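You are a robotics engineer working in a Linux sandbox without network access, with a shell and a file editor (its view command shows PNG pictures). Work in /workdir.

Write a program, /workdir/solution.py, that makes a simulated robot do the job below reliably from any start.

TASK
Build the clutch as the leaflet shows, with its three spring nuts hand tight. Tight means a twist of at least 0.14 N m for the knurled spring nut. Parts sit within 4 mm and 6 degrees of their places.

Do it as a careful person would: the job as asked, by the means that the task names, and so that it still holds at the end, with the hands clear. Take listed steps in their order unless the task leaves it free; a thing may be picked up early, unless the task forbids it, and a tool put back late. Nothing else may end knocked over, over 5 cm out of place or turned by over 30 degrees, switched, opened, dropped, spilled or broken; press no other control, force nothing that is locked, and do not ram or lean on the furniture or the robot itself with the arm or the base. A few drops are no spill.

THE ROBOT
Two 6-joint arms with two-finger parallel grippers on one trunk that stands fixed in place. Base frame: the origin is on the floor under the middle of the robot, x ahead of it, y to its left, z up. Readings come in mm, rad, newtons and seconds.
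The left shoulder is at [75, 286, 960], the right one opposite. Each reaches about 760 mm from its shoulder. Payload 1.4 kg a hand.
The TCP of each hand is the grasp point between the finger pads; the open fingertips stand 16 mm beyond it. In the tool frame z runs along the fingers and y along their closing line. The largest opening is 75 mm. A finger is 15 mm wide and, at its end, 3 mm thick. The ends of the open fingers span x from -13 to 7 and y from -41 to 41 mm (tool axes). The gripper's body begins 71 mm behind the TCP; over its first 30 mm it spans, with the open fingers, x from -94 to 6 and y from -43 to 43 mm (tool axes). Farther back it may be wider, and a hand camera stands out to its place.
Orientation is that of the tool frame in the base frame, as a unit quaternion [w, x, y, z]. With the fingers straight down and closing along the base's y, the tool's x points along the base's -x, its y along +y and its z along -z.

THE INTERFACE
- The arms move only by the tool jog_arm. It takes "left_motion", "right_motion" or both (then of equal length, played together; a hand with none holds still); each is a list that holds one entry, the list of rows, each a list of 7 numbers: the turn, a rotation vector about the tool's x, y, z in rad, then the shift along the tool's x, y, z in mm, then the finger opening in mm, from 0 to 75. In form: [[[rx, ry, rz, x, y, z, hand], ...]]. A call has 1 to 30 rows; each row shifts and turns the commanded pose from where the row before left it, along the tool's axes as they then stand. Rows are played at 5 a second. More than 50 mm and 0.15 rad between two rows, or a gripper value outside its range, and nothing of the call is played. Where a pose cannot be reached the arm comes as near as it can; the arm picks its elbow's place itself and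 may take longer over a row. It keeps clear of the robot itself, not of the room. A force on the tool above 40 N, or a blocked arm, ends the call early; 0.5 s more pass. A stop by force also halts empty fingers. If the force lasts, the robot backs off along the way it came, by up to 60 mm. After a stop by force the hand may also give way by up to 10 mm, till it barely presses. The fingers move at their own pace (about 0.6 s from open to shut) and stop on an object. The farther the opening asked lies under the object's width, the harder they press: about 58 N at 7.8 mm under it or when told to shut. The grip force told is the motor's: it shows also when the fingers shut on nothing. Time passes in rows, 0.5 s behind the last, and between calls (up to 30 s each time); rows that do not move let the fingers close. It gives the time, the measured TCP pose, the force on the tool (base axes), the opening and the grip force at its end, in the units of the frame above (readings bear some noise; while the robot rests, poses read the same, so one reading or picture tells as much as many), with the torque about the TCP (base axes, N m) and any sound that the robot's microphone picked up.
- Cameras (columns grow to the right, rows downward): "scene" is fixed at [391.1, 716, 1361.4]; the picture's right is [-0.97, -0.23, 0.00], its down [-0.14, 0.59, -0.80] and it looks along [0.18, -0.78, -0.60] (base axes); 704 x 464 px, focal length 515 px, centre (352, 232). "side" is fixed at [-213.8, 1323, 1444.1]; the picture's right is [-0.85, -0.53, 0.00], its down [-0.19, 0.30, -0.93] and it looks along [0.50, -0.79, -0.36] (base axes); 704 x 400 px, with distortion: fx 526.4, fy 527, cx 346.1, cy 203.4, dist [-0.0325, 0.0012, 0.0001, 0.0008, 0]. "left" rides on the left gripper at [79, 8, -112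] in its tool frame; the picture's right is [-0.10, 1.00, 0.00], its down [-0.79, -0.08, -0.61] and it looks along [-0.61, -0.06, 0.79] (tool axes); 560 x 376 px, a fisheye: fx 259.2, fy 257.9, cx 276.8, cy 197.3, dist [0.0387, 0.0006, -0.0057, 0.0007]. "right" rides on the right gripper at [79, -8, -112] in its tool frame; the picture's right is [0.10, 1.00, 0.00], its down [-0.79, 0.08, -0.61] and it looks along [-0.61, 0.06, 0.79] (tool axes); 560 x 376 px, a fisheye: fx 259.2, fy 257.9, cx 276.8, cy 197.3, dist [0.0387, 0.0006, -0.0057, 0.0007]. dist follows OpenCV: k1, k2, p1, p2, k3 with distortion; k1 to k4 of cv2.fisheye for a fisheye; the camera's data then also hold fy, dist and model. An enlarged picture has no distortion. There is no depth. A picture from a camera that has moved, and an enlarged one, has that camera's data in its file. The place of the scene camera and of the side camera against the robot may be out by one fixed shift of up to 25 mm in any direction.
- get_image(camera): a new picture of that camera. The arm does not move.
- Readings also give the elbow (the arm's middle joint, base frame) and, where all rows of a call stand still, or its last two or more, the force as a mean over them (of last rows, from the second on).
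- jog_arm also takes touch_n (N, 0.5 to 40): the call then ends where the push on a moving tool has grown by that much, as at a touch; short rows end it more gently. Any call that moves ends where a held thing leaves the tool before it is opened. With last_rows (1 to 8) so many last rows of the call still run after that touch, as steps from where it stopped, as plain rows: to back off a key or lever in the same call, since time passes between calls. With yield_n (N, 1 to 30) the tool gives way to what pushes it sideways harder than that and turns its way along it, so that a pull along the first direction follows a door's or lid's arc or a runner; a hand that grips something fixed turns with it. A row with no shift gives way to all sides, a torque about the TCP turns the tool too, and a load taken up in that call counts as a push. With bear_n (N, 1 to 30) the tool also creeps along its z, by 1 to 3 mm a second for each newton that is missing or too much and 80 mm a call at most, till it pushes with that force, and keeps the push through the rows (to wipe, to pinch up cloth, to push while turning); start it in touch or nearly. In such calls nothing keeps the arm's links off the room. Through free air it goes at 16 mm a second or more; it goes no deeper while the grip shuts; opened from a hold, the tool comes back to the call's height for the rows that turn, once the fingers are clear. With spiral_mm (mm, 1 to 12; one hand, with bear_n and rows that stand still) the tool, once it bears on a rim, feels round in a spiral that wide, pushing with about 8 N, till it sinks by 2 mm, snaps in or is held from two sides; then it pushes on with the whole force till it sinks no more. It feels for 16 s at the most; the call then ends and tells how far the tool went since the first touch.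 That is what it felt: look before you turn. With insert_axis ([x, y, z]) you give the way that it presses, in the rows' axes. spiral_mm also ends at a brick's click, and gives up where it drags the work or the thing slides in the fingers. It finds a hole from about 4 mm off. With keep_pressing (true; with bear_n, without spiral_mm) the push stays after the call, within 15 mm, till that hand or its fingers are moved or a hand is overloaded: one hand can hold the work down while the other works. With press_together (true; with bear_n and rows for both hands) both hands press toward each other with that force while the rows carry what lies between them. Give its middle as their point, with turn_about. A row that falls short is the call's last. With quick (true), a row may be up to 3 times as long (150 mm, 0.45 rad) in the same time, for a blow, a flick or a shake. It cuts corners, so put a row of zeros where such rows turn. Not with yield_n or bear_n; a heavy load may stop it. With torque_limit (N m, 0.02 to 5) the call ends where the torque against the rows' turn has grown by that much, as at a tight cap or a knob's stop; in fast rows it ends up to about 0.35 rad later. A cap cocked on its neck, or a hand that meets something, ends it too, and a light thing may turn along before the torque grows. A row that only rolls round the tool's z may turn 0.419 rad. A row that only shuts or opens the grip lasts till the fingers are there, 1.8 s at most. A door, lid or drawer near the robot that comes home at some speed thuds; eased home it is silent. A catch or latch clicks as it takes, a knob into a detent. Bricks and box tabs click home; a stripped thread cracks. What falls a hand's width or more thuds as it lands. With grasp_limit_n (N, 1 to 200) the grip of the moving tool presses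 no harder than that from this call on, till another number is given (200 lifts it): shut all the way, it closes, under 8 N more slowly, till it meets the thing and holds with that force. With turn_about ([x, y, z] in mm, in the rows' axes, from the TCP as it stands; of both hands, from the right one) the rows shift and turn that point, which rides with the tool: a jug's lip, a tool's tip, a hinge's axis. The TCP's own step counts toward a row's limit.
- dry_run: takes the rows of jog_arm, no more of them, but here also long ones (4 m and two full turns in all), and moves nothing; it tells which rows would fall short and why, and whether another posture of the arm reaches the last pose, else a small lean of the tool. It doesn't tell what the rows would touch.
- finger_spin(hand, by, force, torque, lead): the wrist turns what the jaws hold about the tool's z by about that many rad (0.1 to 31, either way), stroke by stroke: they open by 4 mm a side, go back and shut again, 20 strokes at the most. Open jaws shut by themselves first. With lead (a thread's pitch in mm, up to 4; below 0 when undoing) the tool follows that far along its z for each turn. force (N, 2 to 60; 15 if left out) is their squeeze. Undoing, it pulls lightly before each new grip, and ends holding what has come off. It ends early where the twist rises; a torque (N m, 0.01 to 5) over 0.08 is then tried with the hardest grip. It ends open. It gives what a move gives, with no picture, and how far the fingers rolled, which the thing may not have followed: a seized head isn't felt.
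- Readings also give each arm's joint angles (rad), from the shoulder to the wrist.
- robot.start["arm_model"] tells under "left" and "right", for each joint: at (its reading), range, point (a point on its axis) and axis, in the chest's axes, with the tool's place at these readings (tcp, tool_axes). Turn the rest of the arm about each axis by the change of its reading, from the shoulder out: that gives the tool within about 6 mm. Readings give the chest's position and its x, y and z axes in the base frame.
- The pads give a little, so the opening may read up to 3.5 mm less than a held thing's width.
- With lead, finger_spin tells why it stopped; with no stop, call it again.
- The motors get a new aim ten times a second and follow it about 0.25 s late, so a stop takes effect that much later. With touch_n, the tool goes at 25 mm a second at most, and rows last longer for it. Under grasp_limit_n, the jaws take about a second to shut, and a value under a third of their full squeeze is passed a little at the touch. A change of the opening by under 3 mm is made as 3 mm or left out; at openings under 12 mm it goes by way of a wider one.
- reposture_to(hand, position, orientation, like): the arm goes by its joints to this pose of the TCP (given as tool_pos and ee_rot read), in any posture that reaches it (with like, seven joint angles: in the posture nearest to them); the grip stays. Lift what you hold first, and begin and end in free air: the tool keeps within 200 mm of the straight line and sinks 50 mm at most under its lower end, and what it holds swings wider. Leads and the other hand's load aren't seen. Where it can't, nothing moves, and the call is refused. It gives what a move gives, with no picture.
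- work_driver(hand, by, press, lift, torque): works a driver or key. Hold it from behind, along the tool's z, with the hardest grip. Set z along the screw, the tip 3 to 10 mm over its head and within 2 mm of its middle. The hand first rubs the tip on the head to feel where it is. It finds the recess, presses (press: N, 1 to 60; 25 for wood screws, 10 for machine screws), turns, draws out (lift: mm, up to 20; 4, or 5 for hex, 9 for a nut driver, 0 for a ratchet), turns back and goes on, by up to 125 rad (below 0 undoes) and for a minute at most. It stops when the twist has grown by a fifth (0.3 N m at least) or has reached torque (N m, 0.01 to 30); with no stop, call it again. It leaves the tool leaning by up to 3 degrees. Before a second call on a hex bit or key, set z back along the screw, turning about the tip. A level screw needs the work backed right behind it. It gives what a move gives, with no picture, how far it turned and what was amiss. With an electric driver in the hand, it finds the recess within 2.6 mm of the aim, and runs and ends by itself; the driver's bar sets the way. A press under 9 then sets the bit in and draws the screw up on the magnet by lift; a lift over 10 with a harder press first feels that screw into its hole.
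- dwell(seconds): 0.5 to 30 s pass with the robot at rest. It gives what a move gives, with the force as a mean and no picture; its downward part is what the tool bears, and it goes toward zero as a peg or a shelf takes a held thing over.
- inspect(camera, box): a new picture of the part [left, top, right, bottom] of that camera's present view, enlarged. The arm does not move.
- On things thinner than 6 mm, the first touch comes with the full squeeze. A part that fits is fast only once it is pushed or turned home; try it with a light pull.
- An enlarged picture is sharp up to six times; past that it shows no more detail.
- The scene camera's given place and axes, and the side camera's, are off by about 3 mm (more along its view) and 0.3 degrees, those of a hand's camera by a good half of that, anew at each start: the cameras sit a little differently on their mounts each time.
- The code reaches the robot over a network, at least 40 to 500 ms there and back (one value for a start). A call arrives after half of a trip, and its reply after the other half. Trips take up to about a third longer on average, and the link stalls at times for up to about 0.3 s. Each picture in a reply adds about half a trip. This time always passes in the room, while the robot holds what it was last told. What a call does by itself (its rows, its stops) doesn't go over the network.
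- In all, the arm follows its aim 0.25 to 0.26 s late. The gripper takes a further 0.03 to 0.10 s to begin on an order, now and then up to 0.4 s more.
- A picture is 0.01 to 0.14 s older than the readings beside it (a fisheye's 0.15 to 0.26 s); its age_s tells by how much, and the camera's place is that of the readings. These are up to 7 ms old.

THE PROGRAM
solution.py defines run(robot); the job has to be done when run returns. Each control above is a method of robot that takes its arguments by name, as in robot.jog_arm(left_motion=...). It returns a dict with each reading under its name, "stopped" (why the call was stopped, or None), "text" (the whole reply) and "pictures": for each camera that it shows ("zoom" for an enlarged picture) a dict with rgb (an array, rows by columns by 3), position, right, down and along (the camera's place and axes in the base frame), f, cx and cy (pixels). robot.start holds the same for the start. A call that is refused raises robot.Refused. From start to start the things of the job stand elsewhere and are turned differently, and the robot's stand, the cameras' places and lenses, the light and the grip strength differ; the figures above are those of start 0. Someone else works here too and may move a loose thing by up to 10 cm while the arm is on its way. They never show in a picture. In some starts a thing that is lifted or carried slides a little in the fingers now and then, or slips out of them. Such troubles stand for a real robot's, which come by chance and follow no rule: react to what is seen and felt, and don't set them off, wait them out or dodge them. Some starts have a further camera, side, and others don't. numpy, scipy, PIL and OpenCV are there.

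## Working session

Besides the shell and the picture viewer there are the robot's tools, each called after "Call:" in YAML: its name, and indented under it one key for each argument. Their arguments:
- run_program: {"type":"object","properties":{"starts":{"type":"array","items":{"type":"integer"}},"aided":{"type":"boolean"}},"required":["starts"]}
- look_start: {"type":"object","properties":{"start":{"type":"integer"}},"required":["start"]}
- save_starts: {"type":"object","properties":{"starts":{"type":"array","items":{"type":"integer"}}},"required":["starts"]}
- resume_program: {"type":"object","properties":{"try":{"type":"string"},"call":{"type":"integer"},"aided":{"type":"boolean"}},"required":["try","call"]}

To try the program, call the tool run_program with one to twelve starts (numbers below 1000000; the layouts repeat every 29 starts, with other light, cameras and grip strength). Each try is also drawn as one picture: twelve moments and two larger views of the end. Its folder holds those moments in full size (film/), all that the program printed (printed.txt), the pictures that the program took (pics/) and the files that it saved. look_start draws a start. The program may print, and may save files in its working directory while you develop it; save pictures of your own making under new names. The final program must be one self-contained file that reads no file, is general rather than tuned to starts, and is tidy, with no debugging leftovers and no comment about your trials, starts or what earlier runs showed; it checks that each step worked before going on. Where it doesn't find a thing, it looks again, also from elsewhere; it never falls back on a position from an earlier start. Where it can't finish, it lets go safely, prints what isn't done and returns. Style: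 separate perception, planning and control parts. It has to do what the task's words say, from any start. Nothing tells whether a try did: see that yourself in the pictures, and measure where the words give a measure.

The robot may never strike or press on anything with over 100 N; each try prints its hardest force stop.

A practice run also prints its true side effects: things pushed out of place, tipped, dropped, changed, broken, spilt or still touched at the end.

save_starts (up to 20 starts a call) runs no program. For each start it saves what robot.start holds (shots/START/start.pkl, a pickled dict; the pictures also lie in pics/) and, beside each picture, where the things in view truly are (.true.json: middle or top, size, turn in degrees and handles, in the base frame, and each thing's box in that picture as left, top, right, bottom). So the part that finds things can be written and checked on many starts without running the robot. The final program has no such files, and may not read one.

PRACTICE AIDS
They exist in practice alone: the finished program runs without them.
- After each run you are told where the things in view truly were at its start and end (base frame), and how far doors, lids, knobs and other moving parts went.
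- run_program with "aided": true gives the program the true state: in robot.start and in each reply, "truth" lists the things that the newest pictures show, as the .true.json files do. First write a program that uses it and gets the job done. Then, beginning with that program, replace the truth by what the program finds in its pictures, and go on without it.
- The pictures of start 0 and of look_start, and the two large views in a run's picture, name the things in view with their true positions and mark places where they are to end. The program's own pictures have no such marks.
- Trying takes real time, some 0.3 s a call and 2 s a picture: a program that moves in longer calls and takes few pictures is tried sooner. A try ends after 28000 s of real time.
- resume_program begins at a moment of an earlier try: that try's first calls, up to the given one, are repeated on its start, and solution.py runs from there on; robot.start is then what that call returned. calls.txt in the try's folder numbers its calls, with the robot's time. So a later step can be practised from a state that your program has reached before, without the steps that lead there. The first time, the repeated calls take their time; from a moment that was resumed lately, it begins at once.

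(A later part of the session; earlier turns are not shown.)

```bash
cd /workdir && cat src/h_look.py src/i_work.py
```

```text
from g_control import *


# ======================================================================================
# CONTROL 2: going to look
# ======================================================================================
BENCH = np.array([600.0, 0.0, TABLE_Z]), (220, 300)
TRAY_ASIDE = 255.0
FAINT_MATCH = 0.05


def disc(centre, radius, heights=(0.0,)):
    return np.array([centre + polar(radius, a, z) for a in np.arange(12) * np.pi / 6 for z in heights])


def at_home(pose, seat):
    return pose is not None and norm(pose[:2, 3] - seat[:2, 3]) < 3 and abs(pose[2, 3] - seat[2, 3]) < 2.2 \
        and tilt_of(pose) < rad(4)


class Scout:
    def __init__(self, rig, world):
        self.rig, self.world = rig, world

    def look_from(self, arm, target, radius, distance, elevation_deg=90.0, aside_deg=0.0):
        """Bring a hand's camera over a target, or toward the arm's own base and aside from there."""
        wished = sightline(arm.azimuth_of(target) + np.pi + rad(aside_deg), rad(elevation_deg))
        pose = viewpoint(arm, target, radius, wished, distance)
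        if pose is None:
            raise Trouble(f"the {arm.name} hand has no place to look from")
        arm.travel(pose)

    def basket_view(self, camera, padding=6.0):
        return self.rig.zoom(camera, disc(self.world.basket[:3, 3], 68, (35, 95)), padding)

    def find_basket(self):
        for camera in ("scene", "right", "left", "side"):
            if camera in self.rig.arms:
                self.look_from(self.rig.arms[camera], BENCH[0], 200, 400, 65)
            elif camera not in self.rig.fixed:
                continue
            for guess in scan(self.rig.picture(camera), BASKET, *BENCH, rad(np.arange(0, 90, 10)), count=4):
                view = self.rig.zoom(camera, disc(guess[:3, 3], 110, (0, 90)), 5)
                if view is not None:
                    guess = scan(view, BASKET, guess[:3, 3], (24, 24), rad(np.arange(0, 90, 3)), count=1)[0]
                    if self.world.discover(view, BASKET, [turned(guess, i * np.pi / 2 * UP) for i in range(4)], 0.45):
                        return
        raise Trouble("the basket was not found")

    def calibrate(self, arm):
        """Learn an arm's errors from the basket, seen from several sides."""
        seen = 0
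        for distance, elevation, aside in ((330, 65, 0), (260, 50, 40), (250, 45, -35), (300, 75, 0), (280, 55, 15)):
            self.look_from(arm, self.world.basket[:3, 3] + 50 * UP, 80, distance, elevation, aside)
            seen += bool(self.world.sight(self.basket_view(arm.name, 8 if seen else 45), BASKET))
            if seen == 3:
                return
        raise Trouble(f"the {arm.name} hand does not see the basket")

    def find_tray(self, tray, arm):
        centre = self.world.basket[:3, 3] + [0, TRAY_ASIDE * np.sign(arm.kinematics.base[1]), 0]
        for distance, aside in ((400, 0), (450, 30), (450, -30)):
            self.look_from(arm, centre - [20, 0, 0], 185, distance, 90 - abs(aside), 3 * aside)
            view = self.rig.zoom(arm.name, disc(centre, 215), 0)
            guesses = scan(view, tray, centre, (90, 90), rad(np.arange(-15, 16, 2.5)), count=2)
            if self.world.discover(view, tray, guesses, 0.4):
                return view
        raise Trouble(f"the {tray.name} was not found")

    def examine(self, arm, centre, radius):
        """Bring the map up to date around a centre; what is new in a wide view is identified in a close one."""
        world, view = self.world, self.rig.zoom(arm.name, disc(centre, radius + 20), 0)
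        if view is None:
            return
        for tray in (PARTS_TRAY, PLATE_TRAY):
            if tray in world.fixtures and norm((self.rig.estimator.pose(tray.name)[:3, 3] - centre)[:2]) < radius + 120:
                world.sight(view, tray)
        keep(f"{CALLS[0]:03d}_wide", view, solids=[(s.name, p) for s, p in world.solids()], centre=centre, radius=radius)  # DEV
        world.recheck(view)
        self.find_plates(arm, view, centre, radius)
        self.find_small(arm, view)

    def find_plates(self, arm, view, centre, radius):
        """Identify missing plates on the rails, and then wherever edges show that nothing known explains."""
        world = self.world
        for rest in world.rests():
            if world.missing(PLATES) and view.shows(disc(rest, 56), 0.6):
                self.identify(identify_plate, arm, rest, 80, world.missing(PLATES), 0.6)
        if not world.missing(PLATES):
            return
        rests, misses = plate_rests(world, grid(centre, (radius, radius), 4.0)), 0
        while world.missing(PLATES) and misses < 3:
            field = view.unexplained(world.solids(), 2.5 * view.scale_at(centre))
            score, pose = max((likeliest_plate(view, field, shape, rests, 7.5) for shape in world.missing(PLATES)),
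                              key=lambda match: match[0])
            log("rims", np.round(pose[:3, 3]), score)  # DEV
            if score < FAINT_MATCH:
                return
            rests = rests[np.linalg.norm(rests[:, :3, 3] - pose[:3, 3], axis=1) > 15]
            misses += not self.identify(identify_plate, arm, pose[:3, 3], 80, world.missing(PLATES), 0.6)

    def find_small(self, arm, view):
        """Identify what stands out from the ground; a kind that is not missing needs a better fit."""
        world, tried = self.world, []
        while len(tried) < 16:
            patches = [(point, kinds) for point, kinds in Contrast(view, world).patches()
                       if kinds and view.shows(disc(point, 15)) and all(norm(point - p) > 6 for p in tried)]
            if not patches:
                break
            point, kinds = patches[0]
            tried.append(point)
            kinds = [shape for shape in kinds if world.missing([shape]) or any(t.shape is shape for t in world.loose)]
            if kinds:
                self.identify(identify_small, arm, point, 36, kinds, 0.45)

    def identify(self, method, arm, point, radius, shapes, least):
        world, view = self.world, self.rig.zoom(arm.name, disc(point, radius), 0)
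        if view is not None:
            keep(f"{CALLS[0]:03d}_{method.__name__}", view, solids=[(s.name, p) for s, p in self.world.solids()], point=point, shapes=[s.name for s in shapes])  # DEV
            score, thing = method(world, view, point, shapes)
            log(snap(method.__name__, view, [(thing.shape, thing.pose)] if thing else []), method.__name__, score, thing and thing.shape.name, thing and fpose(thing.pose))  # DEV
            if thing and score > (least if world.missing([thing.shape]) else 0.6):
                world.loose.append(thing)
                return True
        return False

    def nearest_arm(self, point):
        return min(self.rig.arms.values(), key=lambda arm: norm((point - arm.kinematics.base)[:2]))

    def survey(self):
        """Find the basket and the trays, get to know both arms, and map the parts."""
        for arm in self.rig.arms.values():
            self.rig.calibrate_mount(arm)
        self.find_basket()
        for tray, arm in zip((PLATE_TRAY, PARTS_TRAY), (self.rig.arms["left"], self.rig.arms["right"])):
            arm.other.park()
            self.calibrate(arm)
            self.find_tray(tray, arm)
            self.examine(arm, self.rig.estimator.pose(tray.name)[:3, 3], 170)
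        self.search(KINDS, rounds=1)
        for thing in self.world.loose:
            thing.ribs = 3.0 * (self.world.rest_height(thing) is not None)

    def search(self, shapes, near=None, rounds=2):
        """Look over the bench, first near a point if there is one, until no piece of some shapes is missing."""
        world = self.world
        parts, plates = (self.rig.estimator.pose(tray.name) for tray in (PARTS_TRAY, PLATE_TRAY))
        stations = [*apply(parts, [(-100, 90, 0), (-100, -80, 0), (70, -80, 0), (70, 90, 0), (-130, 230, 0)]),
                    *apply(plates, [(70, -90, 0), (70, 80, 0), (-100, 80, 0), (-100, -90, 0)]), world.basket[:3, 3]]
        if near is not None:
            spot = np.r_[near[:2], TABLE_Z]
            stations = [spot] + sorted(stations, key=lambda station: norm(station - spot))
        for elevation, aside in ((90, 0), (60, 70), (60, -70))[:rounds]:
            for station in stations:
                if not world.missing(shapes):
                    return
                log("search", [s.name for s in world.missing(shapes)], np.round(station))  # DEV
                arm = self.nearest_arm(station)
                self.look_from(arm, station, 125, 310, elevation, aside)
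                if norm(station - world.basket[:3, 3]) < 220:
                    world.sight(self.basket_view(arm.name), BASKET)
                self.examine(arm, station, 130)

    def part_view(self, camera, padding=9.0):
        return self.rig.zoom(camera, self.world.followed.shape.bounds(self.world.part), padding)

    def study(self, thing):
        """Look closely at a thing and its neighbours, and from more sides if it is not plain how it rests."""
        world, arm, middle = self.world, self.nearest_arm(thing.middle), thing.middle
        world.unfollow()
        self.look_from(arm, middle, 60 + thing.shape.radius, 250, 80)
        if world.on_clutch(thing):
            world.sight(self.basket_view(arm.name), BASKET)
        self.examine(arm, np.r_[middle[:2], TABLE_Z], 60 + thing.shape.radius)
        if thing not in world.loose:
            raise Lost(f"the {thing.shape.name} is no longer where it was", middle)
        world.follow(thing)
        seen = [world.sight(self.part_view(arm.name), thing)]
        for aside in (-60, 60, 0):
            if any(seen) and (world.rest_height(thing) is not None or len(seen) > 2) \
                    and (thing.shape is not NUT or abs(thing.ribs) > 1.0):
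                break
            self.look_from(arm, middle, 20 + thing.shape.radius, 190, 50 if aside else 38, aside)
            self.sight_fixtures(arm, middle)
            seen.append(world.sight(self.part_view(arm.name), thing))
        world.unfollow()
        if not any(seen):
            raise Lost(f"the {thing.shape.name} is not what it seemed", middle)
        if thing.shape is NUT and thing.ribs < 0:
            thing.pose, thing.ribs = NUT.flipped(thing.pose), -thing.ribs
        world.follow(thing)

    def sight_fixtures(self, arm, point):
        """Tie a hand's camera to the fixtures near a point."""
        view = self.rig.zoom(arm.name, disc(np.r_[point[:2], TABLE_Z], 120), 0)
        for fixture in self.world.fixtures:
            if norm((self.rig.estimator.pose(fixture.name)[:3, 3] - point)[:2]) < (130 if fixture is BASKET else 230):
                self.world.sight(view, fixture)

    def post_witness(self, arm, tools):
        """Have the other hand's camera watch the basket, clear of an arm that will take some tool poses."""
        witness, target = arm.other, self.world.basket[:3, 3] + 75 * UP
        postures = np.vstack([arm.q, arm.postures(np.array(tools))[0]])
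        postures = np.vstack([np.linspace(a, b, 4) for a, b in zip(postures, postures[1:])])
        avoided = np.vstack([arm.kinematics.skeleton(q) for q in postures])
        watching = norm(witness.camera[:3, 3] - target) < 430 and self.rig.register(witness.lens).shows(disc(target, 65))
        if not watching or apart(witness.skeleton, avoided) < ARMS_APART - 10:
            wished = sightline(np.sign(witness.kinematics.base[1]) * rad(100), rad(38))
            pose = viewpoint(witness, target, 75, wished, 290, avoided)
            witness.park() if pose is None else witness.travel(pose)

    def watch(self, arm, cameras=()):
        """Sight the basket and the followed part from an arm's own camera and from others; count where it was seen."""
        world, thing, seen = self.world, self.world.followed, 0
        for camera in (arm.name, *cameras):
            lens = self.rig.register(self.rig.arms[camera].lens)
            if camera != arm.name and len(lens.outline(thing.shape, world.part, world.solids(but=thing))[0]) < 50:
                continue
            view = self.rig.zoom(camera, np.vstack([disc(world.basket[:3, 3], 68, (35, 95)), thing.shape.bounds(world.part)]), 5)
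            if world.sight(view, BASKET):
                close_up = camera == arm.name and thing.shape not in PLATES
                seen += bool(world.sight(self.part_view(camera) if close_up else view, thing))
        return seen

    def find_seated(self, arm, shape, guesses, aside_deg):
        """The pose near one of some guesses (in the basket's frame, the likeliest first) at which a part shows best."""
        world = self.world
        self.look_from(arm, world.basket[:3, 3] + 60 * UP, 75, 215, 60, aside_deg)
        views = [view for view in map(self.basket_view, self.rig.arms) if world.sight(view, BASKET)]
        if not views:
            raise Trouble("the basket is no longer where it was")
        for view in views:
            view.pose = self.rig.estimator.camera(view)
        keep(f"seated{len(world.built)}_{CALLS[0]}", views[0], others=[(v.camera, cv2.imencode('.png', v.rgb)[1], v.pose, v.focal, v.centre) for v in views[1:]], shape=shape.name, guesses=guesses, basket=world.basket, solids=[(s.name, p) for s, p in world.solids()])  # DEV
        covariance = spread([1.5, 1.5, 2.0], [2.5, 2.5, 90 if shape is SPRING else 2.0])
        fits = [refine(views, shape, world.basket @ guess, world.basket @ guess, covariance, world.solids(), WIDE)
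                for guess in guesses]
        best = max(fits, key=lambda fit: fit.score + 0.04 * at_home(inv(world.basket) @ fit.pose, guesses[0]))
        log("seated", [snap("seated", v, [(shape, best.pose)], blockers=world.solids()) for v in views], " ".join("%.2f(%.0f,t%.0f)" % (f.quality, f.pose[2, 3] - TABLE_Z, deg(tilt_of(f.pose))) for f in fits), fpose(inv(world.basket) @ best.pose))  # DEV
        return inv(world.basket) @ best.pose if best.quality > 0.48 else None
from h_look import *


# ======================================================================================
# CONTROL 3: picking, placing and turning
# ======================================================================================
SQUEEZE = {FRICTION: 25.0, STEEL: 25.0, PRESSURE: 50.0, LIFTER: 30.0, CUP: 30.0, SPRING: 25.0, NUT: 30.0}
RUNNING_SQUEEZE, TIGHTENING_SQUEEZE, TIGHT_TWIST = 14.0, 36.0, 0.2
# For each part: the height at which it first meets the clutch, and how well (mm, degrees) it is lined up there.
ENTRIES = {FRICTION: (WALL_TOP, 0.55, 0.6), STEEL: (WALL_TOP, 0.55, 0.8), LIFTER: (BOSS_TOP, 0.5, 1.5),
           PRESSURE: (HUB_TOP, 0.5, 0.6), CUP: (STUD_TOP, 0.5, 1.2), SPRING: (CUP_SEAT + CUP.height, 0.6, 1.2),
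           NUT: (STUD_TOP, 0.4, 0.8)}


class Worker:
    def __init__(self, rig, world, scout, planner):
        self.rig, self.world, self.scout, self.planner = rig, world, scout, planner
        self.estimator = rig.estimator

    def approach(self, arm, thing, tool, opening, look):
        """Bring the open fingers down around the followed thing, looking at it on the way; tool is the planned pose."""
        world, planned = self.world, thing.pose

        def goal(height=0.0):
            return shifted(thing.shape.untwisted(world.part, planned) @ inv(planned) @ tool, height * UP)
        tips = lowest(tool, hand(round(opening)).corners[:2].reshape(-1, 3))
        above = 7.0 + (thing.shape.bounds(planned)[:, 2].max() - tips if thing.shape is not PRESSURE else 11.0)
        arm.travel(goal(above + 40), opening)
        seen = look()
        arm.shift(arm.miss(goal(above + 2), PAD))
        arm.hang = arm.read[2, 3] - arm.command[2, 3]
        if not {True: True, False: False, None: seen}[look()]:
            raise Lost(f"the {thing.shape.name} is no longer where it was", thing.middle)
        arm.settle(goal(above), PAD, 1.0, 4.0, 1.0)
        arm.lower(goal(), PAD, 5.0)
        before = goal()
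        if look() is False or norm(offset(goal(), before)[:3]) > 4:
            raise Trouble(f"the {thing.shape.name} moved as the fingers came down")
        if not arm.settle(goal(), PAD, 1.0, 1.0, 1.2, tries=5) and norm(arm.miss(goal(), PAD)[:3]) > 2.5:
            raise Trouble(f"the fingers did not get around the {thing.shape.name}")

    def pick(self, move, thing):
        arm, world = move.arm, self.world
        way = max(thing.shape.ways_up(thing.pose), key=lambda pose: pose[:3, 2] @ move.pick.part[:3, 2])
        if way is not thing.pose:
            self.estimator.reference["part"] = self.estimator.reference["part"] @ inv(thing.pose) @ way
            thing.pose = world.part
        self.approach(arm, thing, move.pick.tool, move.pick.opening, lambda: world.sight(self.scout.part_view(arm.name), thing))
        tell("before grip", world, thing)  # DEV
        if move.grip.grounded:
            arm.lower(shifted(arm.pose, -3.0 * UP), PAD, 2.0, most=5.0)
        arm.set_opening(0.0, grasp_limit_n=SQUEEZE[thing.shape])
        log("grip", arm.gap, "expected", move.grip.width, move.grip.grounded)  # DEV
        if not -4.0 < arm.gap - move.grip.width < 2.5:
            arm.set_opening(move.pick.opening)
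            world.unfollow()
            raise Trouble(f"the grip on the {thing.shape.name} failed")
        self.estimator.hand_over(arm)
        self.estimator.loosen("part", world.slip([0.4, 1.2, 0.4], [2.0, 1.0, 2.0]))
        arm.load, arm.load_gap = thing.shape, arm.gap
        arm.shift(45 * UP, 6.0)
        if world.sight(self.scout.part_view(arm.name, 14.0), thing) is False:
            raise Trouble(f"the {thing.shape.name} does not sit well in the hand")
        log("in hand", fmt(offset(thing.shape.untwisted(self.estimator.local("part"), inv(move.pick.tool) @ thing.pose), inv(move.pick.tool) @ thing.pose)))  # DEV

    def aim(self, hold, wanted):
        """The tool pose that gives the held part a wanted pose, and the part's foot in the tool's frame."""
        held = self.world.followed.shape.untwisted(self.estimator.local("part"), inv(hold.tool) @ hold.part)
        return wanted @ inv(held), held[:3, 3]

    def let_go(self, arm, opening):
        """Open the fingers and rise clear; the part stays on the map where it was."""
        self.estimator.hand_over(None)
        arm.load = None
        arm.set_opening(opening)
        arm.shift((30 + max(arm.pressing, 0)) * UP, 5.0)

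    def withdraw(self):
        """Take empty hands straight up out of the work."""
        self.world.unfollow()
        for arm in self.rig.arms.values():
            if lowest(arm.pose, arm.outline) < TABLE_Z + STUD_TOP + 20:
                if arm.opening == 0 and arm.gap > 1:
                    arm.set_opening(arm.gap + 8.0)
                arm.shift((30 + max(arm.pressing, 0)) * UP, 5.0)

    def put_down(self, arm, thing, width, rest):
        """Set the held thing down at a resting pose on the bench."""
        hold = self.planner.placing(arm, thing, width, rest=rest)
        if hold is None:
            raise Trouble(f"the {thing.shape.name} cannot be put down as it sits in the hand")
        arm.travel(self.aim(hold, shifted(hold.part, 20 * UP))[0])
        self.scout.sight_fixtures(arm, rest[:3, 3])
        self.world.sight(self.scout.part_view(arm.name), thing)
        arm.settle(*self.aim(hold, shifted(hold.part, 10 * UP)), 2.0, 4.0, 1.2)
        arm.lower(*self.aim(hold, shifted(hold.part, -0.7 * UP)), most=4.0)
        self.let_go(arm, hold.opening)
        self.world.unfollow()
        thing.pose = shifted(rest, 0.0) if tilt_of(rest) < 0.1 and not thing.shape.period else thing.pose
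        tell("put down", self.world, thing)  # DEV

    def unload(self, arm, thing):
        """Get a part out of the hand after a mishap: upright if it can be, else gently on free ground as it is."""
        world, shape = self.world, thing.shape
        arm.shift(40 * UP, 5.0)
        self.estimator.loosen("part", world.slip(3.0, 10.0))
        if arm.gap > 6 and world.sight(self.scout.part_view(arm.name, 20.0), thing):
            for rest in self.planner.standing(thing):
                if self.planner.placing(arm, thing, arm.gap + 1.0, rest=rest):
                    return self.put_down(arm, thing, arm.gap + 1.0, rest)
        hanging = shape in PLATES and arm.gap < 6
        if hanging:
            world.assume_hanging()
        spot, tool = self.planner.dumping(arm, thing, rad(25) * hanging)
        if tool is None:
            raise Trouble(f"there is no place to put the {shape.name} down")
        arm.travel(shifted(tool, 25 * UP))
        arm.lower(shifted(tool, -10 * hanging * UP), PAD, most=5.0)
        self.let_go(arm, min(arm.gap + 15.0, 75.0))
        raise Lost(f"the {shape.name} had to be laid down", spot)

    def line_up(self, arm, hold, wanted, cameras):
        """Hold the part at a pose in the basket's frame, as pictures taken at rest confirm."""
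        _, across, turn_deg = ENTRIES[self.world.followed.shape]
        for _ in range(5):
            arm.settle(*self.aim(hold, self.world.basket @ wanted), across, 2.5, turn_deg)
            if not self.scout.watch(arm, cameras):
                raise Trouble("the part in the hand cannot be seen")
            miss = arm.miss(*self.aim(hold, self.world.basket @ wanted))
            log("  lined", fmt(miss))  # DEV
            if norm(miss[:2]) < across + 0.15 and norm(miss[3:]) < rad(1.3 * turn_deg):
                return
            cameras = ()

    def insert(self, arm, thing, width, seat):
        """Lower the held part into its seat as far as the fingers allow, and tell the pose at which it was let go."""
        world, shape = self.world, thing.shape
        hold = self.planner.placing(arm, thing, width, seat=seat)
        if hold is None:
            raise Trouble(f"the {shape.name} cannot be seated as it sits in the hand")
        release, entry = inv(world.basket) @ hold.part, ENTRIES[shape][0]
        log("placing", fpose(release), "pitch %.0f" % deg(np.arccos(-hold.tool[2, 2])), "cost", hold.cost)  # DEV

        def at(height, aside=(0.0, 0.0)):
            return frame([*(release[:2, 3] + aside), height], release[:3, :3])
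        high = self.aim(hold, world.basket @ at(STUD_TOP + 10))[0]
        self.scout.post_witness(arm, [shifted(high, 60 * UP), hold.tool])
        arm.travel(high)
        self.scout.watch(arm, (arm.other.name,))
        hover = max(entry + 5.0, release[2, 3])
        if hover < STUD_TOP:
            arm.settle(*self.aim(hold, world.basket @ at(STUD_TOP + 8)), 1.0, 4.0, 1.2)
            arm.lower(*self.aim(hold, world.basket @ at(hover + 1.0)), 7.0)
        outward = apply(frame(R=world.basket[:3, :3].T), unit(hold.tool[:3, 1] @ skew(UP)))[:2]
        for aside in (0.0, 0.0, 1.0, -1.0, 2.0, -2.0):
            self.line_up(arm, hold, at(hover, aside * outward), (arm.other.name,))
            left = arm.lower(*self.aim(hold, world.basket @ at(release[2, 3] - (shape is NUT), aside * outward)), patience=6)
            tell("lowered", world, thing)  # DEV
            if release[2, 3] + left < max(entry - 1.5, release[2, 3] + 2.0) + (shape is NUT) and (shape is not CUP or left < 6):
                break
            log("BLOCKED", left)  # DEV
            arm.shift((hover - release[2, 3] - left + arm.pressing + 14) * UP, 5.0)
            self.estimator.loosen("part", world.slip(0.7, 2.0))
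        else:
            raise Trouble(f"the {shape.name} does not go in")
        if shape is NUT:
            arm.play(self.turn_commands(arm, world.part[:3, 3], rad(-40), rad(5)))
        else:
            world.sight(self.scout.part_view(arm.name), thing)
        release = inv(world.basket) @ world.part
        log("release", fpose(release))  # DEV
        self.let_go(arm, hold.opening)
        return release

    @staticmethod
    def turn_commands(arm, axis_point, angle, step):
        """Commands that turn the tool about the vertical through a point, and follow a thread of 1 mm."""
        start, lag = arm.pose, offset(arm.command, arm.read)
        count = int(np.ceil(abs(angle) / step))
        turns = angle * np.arange(1, count + 1) / count
        return [nudged(arm.reading_for(shifted(turned(start, a * UP, axis_point), a / (2 * np.pi) * UP)), lag) for a in turns]

    def reach_nut(self, nut):
        """Bring open fingers around a nut on its stud, at the start of a stroke; tell the arm, the grip and the stroke."""
        arm, grip, stroke = self.planner.strokes(nut)
        if arm is None:
            raise Trouble("a nut is out of reach")
        log("strokes", arm.name, "pitch %.0f" % deg(np.arccos(-grip[2, 2])), "stroke %.0f" % deg(stroke))  # DEV
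        nut.pose = frame(nut.pose[:3, 3])
        tool = nut.pose @ grip
        self.scout.post_witness(arm, [shifted(tool, 60 * UP), tool, turned(tool, -stroke * UP, nut.pose[:3, 3])])
        self.world.loose.append(nut)
        self.estimator.track("part", nut.pose, spread([0.5, 0.5, 1.5], [0.5, 0.5, 0.1]))
        self.world.followed = nut
        self.approach(arm, nut, tool, NUT_OPENING, lambda: bool(self.scout.watch(arm)) or None)
        return arm, grip, stroke

    def run_down(self, nut):
        """Turn a nut down its stud with a light grip, stroke by stroke, until it no longer sinks."""
        arm, grip, stroke = self.reach_nut(nut)
        foot, start = self.world.part[:3, 3], self.world.part[2, 3]
        turned_by = 0.0
        while turned_by < 2 * np.pi * (start - TABLE_Z - NUT_SEAT + 0.3):
            there = self.turn_commands(arm, foot, -stroke, 0.135)
            back = [shifted(pose, -stroke / (2 * np.pi) * UP * (i + 1) / len(there)) for i, pose in enumerate(there[-2::-1] + [arm.command])]
            commands = [arm.command] + there + there[-1:] * 2 + back + back[-1:]
            openings = [0.0] * (len(there) + 2) + [NUT_OPENING] * (len(back) + 2)
            if arm.play(commands, openings, grasp_limit_n=RUNNING_SQUEEZE):
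                raise Trouble("a stroke on a nut was cut short")
            turned_by += stroke - rad(3)
            foot[2] = max(start - turned_by / (2 * np.pi), TABLE_Z + NUT_SEAT)
            log("  stroke", "%.0f" % deg(turned_by), fmt(arm.miss(frame(foot) @ grip, PAD)))  # DEV
            arm.settle(frame(foot) @ grip, PAD, 1.5, 2.0, 2.5, tries=3)
        self.world.followed.pose = frame(foot)
        tell("run down", self.world, nut)  # DEV
        return arm, frame(foot) @ grip, stroke

    def feel_stroke(self, arm, tool, foot, stroke, opening):
        """Make one clockwise stroke in short moves and come back open; tell the twist felt after each move."""
        arm.settle(tool, PAD, 1.0, 1.5, 2.5, tries=4)
        start, there, twists = arm.command, self.turn_commands(arm, foot, -stroke, rad(3)), []
        arm.set_opening(opening, grasp_limit_n=TIGHTENING_SQUEEZE)
        for chunk in np.array_split(there, 5):
            if arm.play(list(chunk)):
                raise Trouble("a stroke on a nut was cut short")
            twists.append(arm.twist_about(foot))
            log("    felt", "%.1f" % deg(offset(arm.pose, tool)[5]), arm.gap, arm.torque, arm.force)  # DEV
        arm.set_opening(NUT_OPENING)
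        arm.play(there[-2::-2] + [start] * 2)
        return np.array(twists)

    def tighten(self, arm, tool, foot, stroke):
        """Turn with a firm grip until the twist, beyond that of an idle stroke, is high in two strokes in a row."""
        stroke, high = min(stroke, rad(60)), 0
        idle = self.feel_stroke(arm, tool, foot, stroke, NUT_OPENING)
        for _ in range(12):
            twists = self.feel_stroke(arm, tool, foot, stroke, 0.0) - idle
            log("  tighten", twists, "idle", idle)  # DEV
            tell("tightened", self.world, self.world.followed)  # DEV
            high = high + 1 if np.sort(twists)[-2:].mean() > TIGHT_TWIST else 0
            if high == 2:
                return True
        return False
```

```bash
cd /workdir && cat dev.py ed.py chk.py T S; cat tmp/plantest.py tmp/fake.py; grep -n "^def \|^class \|^    def \|^[A-Z_]* = " src/b_shapes.py src/c_vision.py
```

```text
"""development helpers (not part of the solution)"""
import sys,pickle,json,time,os
sys.path.insert(0,'/workdir/src')
from d_arm import *
cv2.setNumThreads(1)
np.set_printoptions(precision=2,suppress=True,linewidth=200)
_log=None;CLOCK=[0.0];CALLS=[0]
def log(*a):
    global _log
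    if os.getcwd()=='/workdir':
        if os.environ.get('V'):print(*[('%.2f'%x if isinstance(x,float) else x) for x in a])
        return
    if _log is None: _log=open('log.txt','w')
    print('%4d c%d'%(CLOCK[0],CALLS[0]),*[('%.2f'%x if isinstance(x,float) else x) for x in a],file=_log,flush=True)
def fmt(e): return '%s %s'%(np.round(e[:3],1),np.round(deg(e[3:]),1))
def fpose(T): return '%s tilt %.1f yaw %.1f'%(np.round(T[:3,3],1),deg(tilt_of(T)),deg(yaw_of(T)))
def draw(v,items,scale=1,blockers=(),gamma=.7):
    im=cv2.resize((255*(v.rgb[...,::-1]/255)**gamma).astype(np.uint8),None,fx=scale,fy=scale,interpolation=cv2.INTER_CUBIC)
    for k,(S,T) in enumerate(items):
        P,Tn=v.outline(S,T,list(blockers)+[x for j,x in enumerate(items) if j!=k])
        if not len(P):continue
        u,n=v.trace(P,Tn,T)
        for a,m in zip(u*scale-.5,n):
            t=np.array([m[1],-m[0]])*1.5;cv2.line(im,tuple(((a-t)*16).astype(int)),tuple(((a+t)*16).astype(int)),[(0,255,0),(255,0,255),(0,255,255),(255,255,0)][k%4],1,cv2.LINE_AA,4)
    return im
_n=[0]
def snap(name,v,items=(),**k):
    if os.getcwd()=='/workdir':return 0
    _n[0]+=1;os.makedirs('dbg',exist_ok=True);cv2.imwrite(f'dbg/{_n[0]:03d}_{name.replace(" ","_")}.jpg',draw(v,items,**k));return '#%d'%_n[0]
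SH={s.name:s for s in(BASKET,FRICTION,STEEL,PRESSURE,LIFTER,CUP,SPRING,NUT,PLATE_TRAY,PARTS_TRAY)}
def keep(name,v,**extra):
    os.makedirs('views',exist_ok=True);c=v.cache;v.cache={};b=v.blockers;v.blockers=[(s.gap,T) for s,T in b]
    rgb=v.rgb;v.rgb=cv2.imencode('.png',rgb)[1];pickle.dump((v,extra),open(f'views/{name}.pkl','wb'));v.cache=c;v.blockers=b;v.rgb=rgb
def load(path):
    v,e=pickle.load(open(path,'rb'));v.blockers=[(hand(round(g)),T) for g,T in v.blockers]
    if v.rgb.ndim<3:v.rgb=cv2.imdecode(v.rgb,1)
    return v,e
def truth_pose(t): return frame([*t['centre'][:2],t['foot_top_z'][0]],rot_z(rad(t['yaw'])))
_KNOWN={'clock','chest position','chest axes'}|{h+'_'+k for h in('left','right') for k in('tool_pos','ee_rot','wrist_force','wrist_torque','finger_gap','grasp_force','joint angles','elbow','mean force')}
def replied(tool,r):
    CALLS[0]+=1;CLOCK[0]=r.get('clock',CLOCK[0])
    if tool in('inspect','get_image'):return
    odd=[l for l in r['text'].split('\n') if l.split(':')[0] not in _KNOWN and 'joints allow' not in l and not l.startswith('truth')]
    if odd: log('!!',tool,' | '.join(odd)[:400])
ROBOT=[None];TRUTH=[None];TB=[None]
def tell(what,world,thing,pose=None):
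    """compare the believed pose of a thing with the truth (aided runs only), in the basket's frame"""
    r=ROBOT[0]
    if r is None or not r.start.get('truth'):return
    if TB[0] is None:TB[0]=truth_pose([t for t in r.start['truth'] if t['name']==BASKET.name][0])
    pose=pose if pose is not None else world.part if thing is world.followed else thing.pose
    mid=thing.shape.middle(pose)-world.basket[:3,3]+TB[0][:3,3]
    ts=[t for t in TRUTH[0] or [] if t['name']==thing.shape.name]
    if what!='before grip':CALLS[0]+=1;ts=[t for t in r.get_image(camera='scene')['truth'] if t['name']==thing.shape.name]
    t=min(ts,key=lambda t:norm(t['centre']-mid),default=None)
    log('  TRUTH',what,t and (np.round(t['centre']-mid,1),'tilt',t['tilt'],'believed %.0f'%deg(tilt_of(pose)),'z',t['foot_top_z'],'yaw',t['yaw']))
_rep=replied;LAST=[None]
def replied(tool,r):
    if r.get('truth'):TRUTH[0]=r['truth']
    if tool=='jog_arm':LAST[0]=r
    _rep(tool,r)

class _P(pickle.Pickler):
    def persistent_id(s,o):
        if o is ROBOT[0]:return('robot',)
        if isinstance(o,Shape) and o.name in SH:return('shape',o.name)
        if isinstance(o,Hand):return('hand',o.gap)
class _U(pickle.Unpickler):
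    def persistent_load(s,p): return ROBOT[0] if p[0]=='robot' else SH[p[1]] if p[0]=='shape' else hand(p[1])
def checkpoint(job,name):
    if os.getcwd()=='/workdir':return
    os.makedirs('cp',exist_ok=True)
    for v in [a.lens for a in job.rig.arms.values()]+list(job.rig.fixed.values()):v.cache={}
    _P(open(f'cp/{name}.pkl','wb')).dump((job,CALLS[0],CLOCK[0],TB[0]));log('CHECKPOINT',name)
def restore(path):
    job,CALLS[0],CLOCK[0],TB[0]=_U(open(path,'rb')).load();return job
def sub(path,a,b,n=1):
    path='/workdir/src/'+path if '/' not in path and path!='dev.py' else path
    s=open(path).read(); assert s.count(a)>=1,(path,a); open(path,'w').write(s.replace(a,b,n))
def block(path,start,end,new):
    """replace from the line that starts with `start` up to (not including) the line that starts with `end` (None = end of file)"""
    path='/workdir/src/'+path
    s=open(path).read(); i=s.index('\n'+start)+1; j=len(s) if end is None else s.index('\n'+end,i)+1
    open(path,'w').write(s[:i]+new+s[j:])
"""names that are used but not defined, and module-level names that are never used"""
import sys,ast,builtins,glob,re
sys.path[:0]=['/workdir','/workdir/src']
import importlib,symtable
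alltext=''.join(open(f).read() for f in sorted(glob.glob('/workdir/src/*.py')))
nodev='\n'.join(l for l in alltext.split('\n') if not l.endswith('# DEV'))
for f in sorted(glob.glob('/workdir/src/*.py')):
    m=importlib.import_module(f.split('/')[-1][:-3])
    def walk(t):
        for s in t.get_symbols():
            if s.is_global() and s.is_referenced() and not hasattr(m,s.get_name()) and not hasattr(builtins,s.get_name()):print('UNDEFINED',f,t.get_name(),s.get_name())
        for c in t.get_children():walk(c)
    walk(symtable.symtable(open(f).read(),f,'exec'))
    for n in ast.walk(ast.parse(open(f).read())):
        if isinstance(n,(ast.FunctionDef,ast.ClassDef)) and not n.name.startswith('__') and n.name!='run' and len(re.findall(r'\b'+n.name+r'\b',nodev))<2:print('unused',n.name)
        if isinstance(n,ast.Attribute) and not re.search(r'(def|class) '+n.attr+r'\b|\.'+n.attr+r'\b[^(\n]*=|\b'+n.attr+r'\b.* = ',alltext) and isinstance(n.value,(ast.Name,ast.Attribute)) and ast.unparse(n.value).split('.')[-1] in('self','world','scout','worker','planner','rig','arm','estimator','thing','view'):print('ATTR?',f[-12:],ast.unparse(n))
#!/usr/bin/env python3
"""trouble summary of runs: T 026 [start...]"""
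import sys,glob,re,itertools
for d in sorted(glob.glob(f'/workdir/runs/{sys.argv[1]}_*')):
    if sys.argv[2:] and d.split('start')[-1] not in sys.argv[2:]:continue
    L=open(d+'/log.txt').read().split('\n');cp='-';ev=[]
    for l in L:
        w=l.split()
        if 'CHECKPOINT' in l:cp=w[-1]
        m=re.search(r'(TROUBLE|GAVE UP|CRASH|BLOCKED|TIGHT False|resume refused)(.*)|(SURVEYED missing \[.+\])|(^\w+Error.*)',l)
        if m:
            t=(m.group(3) or m.group(4) or (m.group(1) if m.group(1) in('BLOCKED','CRASH','TIGHT False') else m.group(2).strip()))
            for a in('the ','knurled spring ','clutch ','spring c',' plate'):t=t.replace(a,'c' if a=='spring c' else '')
            ev.append((cp,t[:60],w[0]))
        if 'MOVE' in l and 'rest False' not in l:ev.append((cp,'setdown',w[0]))
    out=[f"[{k[0]}]{g[0][2]}s {k[1]}"+(f' x{len(g)}' if len(g)>1 else '') for k,g in((k,list(g)) for k,g in itertools.groupby(ev,lambda e:e[:2]))]
    print(d.split('/')[-1],'cp',cp,' '.join(L[-2].split()[:1]+L[-2].split()[3:]),'|','; '.join(out[:14]))
#!/bin/bash
# short log: S run_dir [from_checkpoint [to_checkpoint]]
awk -v a="${2:--1}" -v b="${3:-99}" 'BEGIN{on=(a<0)} /CHECKPOINT/{on=($4>=a && $4<b)} on' $1/log.txt | grep -v 'travel\|tray q\|basket q\|settle\|identify\|mount\|discover' | cut -c1-${W:-170}
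import sys; sys.path.insert(0,'/workdir'); sys.path.insert(0,'/workdir/src'); sys.path.insert(0,'/workdir/tmp')
from g_control import *
from lay import things
class FR: pass
def seats():
    out=[];z=FLOOR
    for s in LEAFLET[:5]: out.append((s,frame(z*UP)));z+=s.height
    out+=[(LIFTER,frame(FLOOR*UP)),(PRESSURE,frame(z*UP))]
    for s,h in((CUP,48.5),(SPRING,50),(NUT,88.2)): out+=[(s,frame(p+h*UP)) for p in STUDS]
    return out
def setup(s,az=0):
    r=FR();r.start=pickle.load(open(f'/workdir/shots/{s}/start.pkl','rb'));rig=Rig(r);w=World(rig.estimator);T=things(s)
    b=[t for t in T if t['name']==BASKET.name][0];B=truth_pose(b);rig.estimator.track(BASKET.name,B,spread(1,1))
    L=[t for t in T if t['name'] in(FRICTION.name,STEEL.name) and t['centre'][1]>b['centre'][1]]
    c=np.mean([t['centre'] for t in L],0);c[2]=740;yaw=wrap(rad(L[0]['yaw']),np.pi/2)
    if len(L)<4:c=B[:3,3]+[0,255,0]
    rig.estimator.track(PLATE_TRAY.name,frame(c,rot_z(yaw)),spread(1,1))
    f=[t for t in T if t['name']==FRICTION.name and t['centre'][1]<b['centre'][1]][0];yaw=wrap(rad(f['yaw']),np.pi/2)
    rig.estimator.track(PARTS_TRAY.name,frame(np.r_[f['centre'][:2],740]-rot_z(yaw)@[75,75,0],rot_z(yaw)),spread(1,1))
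    w.fixtures=[BASKET,PLATE_TRAY,PARTS_TRAY]
    for t in T:
        S=SH.get(t['name'])
        if S and S is not BASKET:
            P=truth_pose(t)
            if t['tilt']>3:
                P=frame(R=rot_z(az)@rot([0,rad(t['tilt']),0]));P=shifted(P,np.array(t['centre'])-S.middle(P));P=shifted(P,UP*max(w.floor(np.array(t['centre'],float))-lowest(P,S.cloud),-1))
            w.loose.append(Thing(S,P))
    return rig,w,Planner(rig.arms.values(),w)
def pitch(T): return int(round(deg(np.arccos(-T[2,2]))*np.sign(-T[2,0]+1e-9)))
def azo(arm,T): return int(round(deg(wrap(np.arctan2(T[1,1],T[0,1])-np.pi/2-arm.azimuth_of(T[:3,3])))))
def brief(m,seat=None,w=None):
    return '%s c%.1f p%d/%d a%d/%d o%d z%.0f'%(m.arm.name[0],m.cost,pitch(m.pick.tool),pitch(m.place.tool),azo(m.arm,m.pick.tool),azo(m.arm,m.place.tool),m.pick.opening-m.width,m.place.part[2,3]-740)
if __name__=='__main__':
  for s in map(int,sys.argv[2:]):
    rig,w,pl=setup(s,float(os.environ.get("AZ",1)));out=[];t0=time.process_time()
    for S,seat in seats():
        c=[t for t in w.loose if t.shape is S]
        if not c:continue
        t=min(c,key=lambda t:(tilt_of(t.pose)>.1,-t.pose[1,3]));o=S.name.split()[-1][:3] if S not in PLATES else S.name[:3]
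        for i in range(4):
            m,rest=pl.next_move(t,seat)
            if not m:o+=' NONE(t%d)'%deg(tilt_of(t.pose));break
            if sys.argv[1]=='v' or rest is not None or m.cost>4.5:o+=' '+brief(m)
            if rest is None:break
            o+=' ->t%d'%deg(tilt_of(rest));t.pose=rest
        if len(o)>3:out.append(o)
        w.loose.remove(t);w.built.append((S,shifted(seat,-6.2*UP*(S is NUT))))
    print(s,'%.0fs'%(time.process_time()-t0),('\n   ' if sys.argv[1]=='v' else ' | ').join(out),flush=True)
import sys; sys.path.insert(0,'/workdir'); sys.path.insert(0,'/workdir/src')
from e_world import *
class FE:
    def __init__(s,solids): s.p=dict(solids)
    def pose(s,n): return s.p[n]
    def camera(s,v): return v.pose
def fake(solids):
    w=World(FE(solids));w.fixtures=[SH[n] for n,_ in solids if n in Estimator.THINGS];w.loose=[Thing(SH[n],p) for n,p in solids if n not in Estimator.THINGS];return w
src/b_shapes.py:7:TABLE_Z = 740.0
src/b_shapes.py:8:TRAY_Z = TABLE_Z + 9.0
src/b_shapes.py:11:STUD_CIRCLE = 24.0
src/b_shapes.py:12:STUD_ANGLES = rad(np.array([90.0, 210.0, 330.0]))
src/b_shapes.py:15:def polar(r, a, z=0.0):
src/b_shapes.py:19:STUDS = np.array([polar(STUD_CIRCLE, a) for a in STUD_ANGLES])
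src/b_shapes.py:22:class Shape:
src/b_shapes.py:27:    def __init__(self, name, height, radius, period=0.0):
src/b_shapes.py:33:    def crease(self, points, tangent, first, second, coarse=True):
src/b_shapes.py:38:    def line(self, a, b, first, second, n, coarse=True):
src/b_shapes.py:42:    def arc(self, r, z, outward, upward, n, span=(0.0, 2 * np.pi), centre=(0.0, 0.0, 0.0)):
src/b_shapes.py:47:    def teeth(self, count, radii, widths, phase, z, outward):
src/b_shapes.py:56:    def cylinder(self, r, z0, z1, n, centre=(0.0, 0.0, 0.0)):
src/b_shapes.py:59:    def solid(self, r0, r1, z0, z1, centre=(0.0, 0.0, 0.0), keep=None):
src/b_shapes.py:62:    def box(self, centre, half_x, half_y, z0, z1, spacing):
src/b_shapes.py:69:    def edges(self, eye):
src/b_shapes.py:84:    def contains(self, points, margin=0.0):
src/b_shapes.py:104:    def distance(self, points):
src/b_shapes.py:117:    def cloud(self):
src/b_shapes.py:132:    def pieces(self):
src/b_shapes.py:143:    def turns(self):
src/b_shapes.py:147:    def ways_up(self, pose):
src/b_shapes.py:151:    def lookalikes(self, pose):
src/b_shapes.py:155:    def flipped(self, pose):
src/b_shapes.py:158:    def untwisted(self, pose, like):
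src/b_shapes.py:162:    def middle(self, pose):
src/b_shapes.py:165:    def bounds(self, pose):
src/b_shapes.py:169:    def hides(self, points, eye):
src/b_shapes.py:186:def on_sector(count, half_width, wanted):
src/b_shapes.py:188:    def keep(points, margin):
src/b_shapes.py:194:def basket_shape():
src/b_shapes.py:228:def friction_shape():
src/b_shapes.py:250:def steel_shape():
src/b_shapes.py:262:def pressure_shape():
src/b_shapes.py:283:def turned_shape(name, profile, solids):
src/b_shapes.py:300:def lifter_shape():
src/b_shapes.py:307:def cup_shape():
src/b_shapes.py:314:def nut_shape():
src/b_shapes.py:324:class Spring(Shape):
src/b_shapes.py:329:    def __init__(self):
src/b_shapes.py:342:    def end_on(eye):
src/b_shapes.py:345:    def ways_up(self, pose):
src/b_shapes.py:349:    def lookalikes(self, pose):
src/b_shapes.py:353:    def point(self, t):
src/b_shapes.py:356:    def edges(self, eye):
src/b_shapes.py:363:    def hides(self, points, eye):
src/b_shapes.py:375:class Tray(Shape):
src/b_shapes.py:380:    def __init__(self, name, period, rests, pegs):
src/b_shapes.py:391:    def hides(self, points, eye):
src/b_shapes.py:399:PLATE_TRAY = Tray("plate tray", np.pi, list(itertools.product((-75, 75), (-75, 75))), [])
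src/b_shapes.py:400:PARTS_TRAY = Tray("parts tray", 2 * np.pi, [(75, 75), (75, -75)],
src/b_shapes.py:404:LEAFLET = [FRICTION, STEEL, FRICTION, STEEL, FRICTION, LIFTER, PRESSURE, *[CUP] * 3, *[SPRING] * 3, *[NUT] * 3]
src/b_shapes.py:405:KINDS = list(dict.fromkeys(LEAFLET))
src/b_shapes.py:406:PLATES = (FRICTION, PRESSURE, STEEL)
src/b_shapes.py:409:PAD = np.array([2.0, 0.0, 11.0])
src/b_shapes.py:412:class Hand:
src/b_shapes.py:424:    def __init__(self, gap):
src/b_shapes.py:433:    def piece(sections, side=1, aside=0.0):
src/b_shapes.py:437:    def faces(low, high):
src/b_shapes.py:445:    def hides(self, points, eye):
src/b_shapes.py:453:    def clearance(self, points):
src/b_shapes.py:461:def hand(gap):
src/b_shapes.py:465:class Fingers(Shape):
src/b_shapes.py:472:    def __init__(self, gap):
src/b_shapes.py:476:    def edges(self, eye):
src/b_shapes.py:485:    def hides(self, points, eye):
src/c_vision.py:7:def sample(image, pixels):
src/c_vision.py:14:class View:
src/c_vision.py:17:    def __init__(self, camera, picture):
src/c_vision.py:31:    def eye(self):
src/c_vision.py:34:    def project(self, points, pose=None):
src/c_vision.py:47:    def ground(self, pixel, height):
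src/c_vision.py:52:    def covers(self, pixels, border=3):
src/c_vision.py:55:    def scale_at(self, point):
src/c_vision.py:59:    def gradients(self, blur):
src/c_vision.py:65:    def orientations(self, spread):
src/c_vision.py:76:    def unexplained(self, solids, spread):
src/c_vision.py:85:    def hidden(self, points, blockers=()):
src/c_vision.py:92:    def shows(self, points, share=1.0):
src/c_vision.py:96:    def outline(self, shape, pose, blockers=(), coarse_only=False):
src/c_vision.py:105:    def trace(self, points, tangents, pose):
src/c_vision.py:111:    def edge_candidates(self, pixels, normals, reach, blur):
src/c_vision.py:127:class Fit:
src/c_vision.py:130:    def __init__(self, pose, quality=0.0, count=0, information=np.zeros((6, 6)), surprise=0.0, pull=np.zeros(6)):
src/c_vision.py:135:    def score(self):
src/c_vision.py:139:def spread(shift, turn_deg, R=np.eye(3)):
src/c_vision.py:146:def lever(arm):
src/c_vision.py:153:def slide(view, shape, pose, reach_mm, blockers=()):
src/c_vision.py:171:WIDE = ((20, 2.5, 8.0), (10, 1.5, 4.0), (6, 1.2, 2.2), (4, 1.2, 1.3))
src/c_vision.py:172:NARROW = WIDE[1:]
src/c_vision.py:175:def refine(views, shape, pose, prior, covariance, blockers=(), stages=NARROW):
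src/c_vision.py:208:def locate(view, shape, prior, covariance, blockers=(), guesses=None, good=1.0):
src/c_vision.py:228:def polish(view, shape, fit, prior, covariance, blockers):
src/c_vision.py:238:def matches(view, field, shape, poses, yaws):
src/c_vision.py:258:def grid(centre, half, step):
src/c_vision.py:262:def scan(view, shape, centre, half, yaws, count=3):
src/c_vision.py:274:def ribs_offset(view, pose):
```

```bash
cd /workdir && grep -h "robot's body\|other arm" runs/026_*/log.txt | cut -c1-330 | sort -k5 | awk '{k=$0; sub(/^ *[0-9]+ c[0-9]+/,"",k); gsub(/[0-9.]+/,"N",k); if(!(k in s)){s[k]=1; print}}' | head; grep -l dry_run *.py tmp/*.py runs/*/calls.txt 2>/dev/null | head; grep -h -A3 "dry_run" runs/00*/log.txt runs/00*/printed.txt 2>/dev/null | head -20; sed -n 409,464p src/b_shapes.py; sed -n 375,403p src/b_shapes.py
```

```text
 200 c116 !! jog_arm right hand out of reach, approached as far as the arm can: row 1 (row 1: the arm would meet the other arm; short by 4.0 mm and 0.087 rad)
1144 c843 !! jog_arm right hand out of reach, approached as far as the arm can: row 1 (row 1: the arm would meet the robot's body; short by 3.0 mm and 0.035 rad)
PAD = np.array([2.0, 0.0, 11.0])


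class Hand:
    """The gripper at one opening, in the tool's frame, as convex pieces that each want some berth."""

    # A piece has two cross sections: z, x from and to, y from and to (for a finger: beyond its inner face).
    TIP = ((FINGER_END, FINGER_FRONT, FINGER_BACK, 0.0, 2.9), (-10.8, -26.0, 7.5, 0.0, 7.6))
    ROOT = ((-10.8, -26.0, 7.5, 0.3, 7.6), (-62.0, -85.0, 8.0, 2.5, 28.0))
    BODY = (((-60.0, -99.0, 10.0, -44.0, 44.0), (-95.0, -95.0, 10.0, -44.0, 44.0)),
            ((-95.0, -76.0, -12.0, -32.0, 32.0), (-215.0, -76.0, -12.0, -32.0, 32.0)))
    CAMERA = (((-104.0, 66.0, 89.0, -28.0, 28.0), (-124.0, 66.0, 102.5, -28.0, 28.0)),
              ((-112.0, -12.0, 70.0, -14.0, 14.0), (-130.0, -12.0, 70.0, -14.0, 14.0)))
    BERTHS = np.array([0.0, 0.0, 1.0, 1.0, 4.0, 4.0, 4.0, 4.0])

    def __init__(self, gap):
        self.gap = gap
        pieces = [self.piece(sections, side, gap / 2) for sections in (self.TIP, self.ROOT) for side in (-1, 1)]
        pieces += [self.piece(sections) for sections in self.BODY + self.CAMERA]
        self.planes = np.array([self.faces(*piece) for piece in pieces])
        self.corners = np.array([[(x, y, z) for z, *sides in piece for x in sides[:2] for y in sides[2:]]
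                                 for piece in pieces])

    @staticmethod
    def piece(sections, side=1, aside=0.0):
        return np.array([[z, x0, x1, *sorted(side * (np.array([y0, y1]) + aside))] for z, x0, x1, y0, y1 in sections])

    @staticmethod
    def faces(low, high):
        """The outward normals and offsets of a piece's six faces."""
        slope = (high[1:] - low[1:]) / (high[0] - low[0])
        normals = np.array([[0, 0, 1], [0, 0, -1], [-1, 0, slope[0]], [1, 0, -slope[1]], [0, -1, slope[2]],
                            [0, 1, -slope[3]]])
        limits = np.r_[low[0], -high[0], (low[1:] - slope * low[0]) * [-1, 1, -1, 1]]
        return np.c_[normals, limits] / np.linalg.norm(normals, axis=1)[:, None]

    def hides(self, points, eye):
        hidden = np.zeros(len(points), bool)
        for planes in self.planes[:6]:
            outside, rate = points @ planes[:, :3].T - planes[:, 3] - 1.0, (eye - points) @ planes[:, :3].T
            crossing = -outside / np.where(np.abs(rate) < 1e-9, 1e-9, rate)
            hidden |= np.where(rate < 0, crossing, 0).max(1) < np.where(rate >= 0, crossing, 1).min(1)
        return hidden

    def clearance(self, points):
        """How far the nearest of some points stays outside the pieces' berths."""
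        planes = self.planes.reshape(-1, 4)
        outside = (planes[:, :3] @ points.T - planes[:, 3:]).reshape(len(self.planes), 6, -1).max(1)
        return float((outside - self.BERTHS[:, None]).min(initial=np.inf))


@functools.lru_cache(maxsize=None)
def hand(gap):
    return Hand(gap)


class Tray(Shape):
    """A square board with a pair of rails at each rest for a plate, and with pegs (x, y, radius, top)."""

    HALF = 145.0

    def __init__(self, name, period, rests, pegs):
        super().__init__(name, 21.0, 206.0, period)
        self.rests = np.array([(x, y, 18.0) for x, y in rests])
        self.box((0, 0), self.HALF, self.HALF, 0, 9, 4.0)
        for (x, y), side in itertools.product(rests, (-31, 31)):
            self.box((x, y + side), 50, 4, 9, 18, 5.0)
        for x, y, r, top in pegs:
            self.arc(r, top, 1, 1, int(3 * r), centre=(x, y, 0))
            self.cylinder(r, 9, top, 3, (x, y, 0))
            self.solid(0, r, 9, top, (x, y, 0))

    def hides(self, points, eye):
        """Only what stands in a socket is hidden."""
        hidden = np.zeros(len(points), bool)
        for centre, _, r, _, top, _ in self.solids:
            hidden |= (np.linalg.norm(points[:, :2] - centre[:2], axis=1) < r - 3.0) & (points[:, 2] < top)
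        return hidden


PLATE_TRAY = Tray("plate tray", np.pi, list(itertools.product((-75, 75), (-75, 75))), [])
PARTS_TRAY = Tray("parts tray", 2 * np.pi, [(75, 75), (75, -75)],
                  [(x, y, 2.5, 17) for x in (-115, -75, -35) for y in (100, 40, -20)] + [(-75, -105, 9.5, 20)])
BASKET, FRICTION, STEEL, PRESSURE = basket_shape(), friction_shape(), steel_shape(), pressure_shape()
LIFTER, CUP, SPRING, NUT = lifter_shape(), cup_shape(), Spring(), nut_shape()
```

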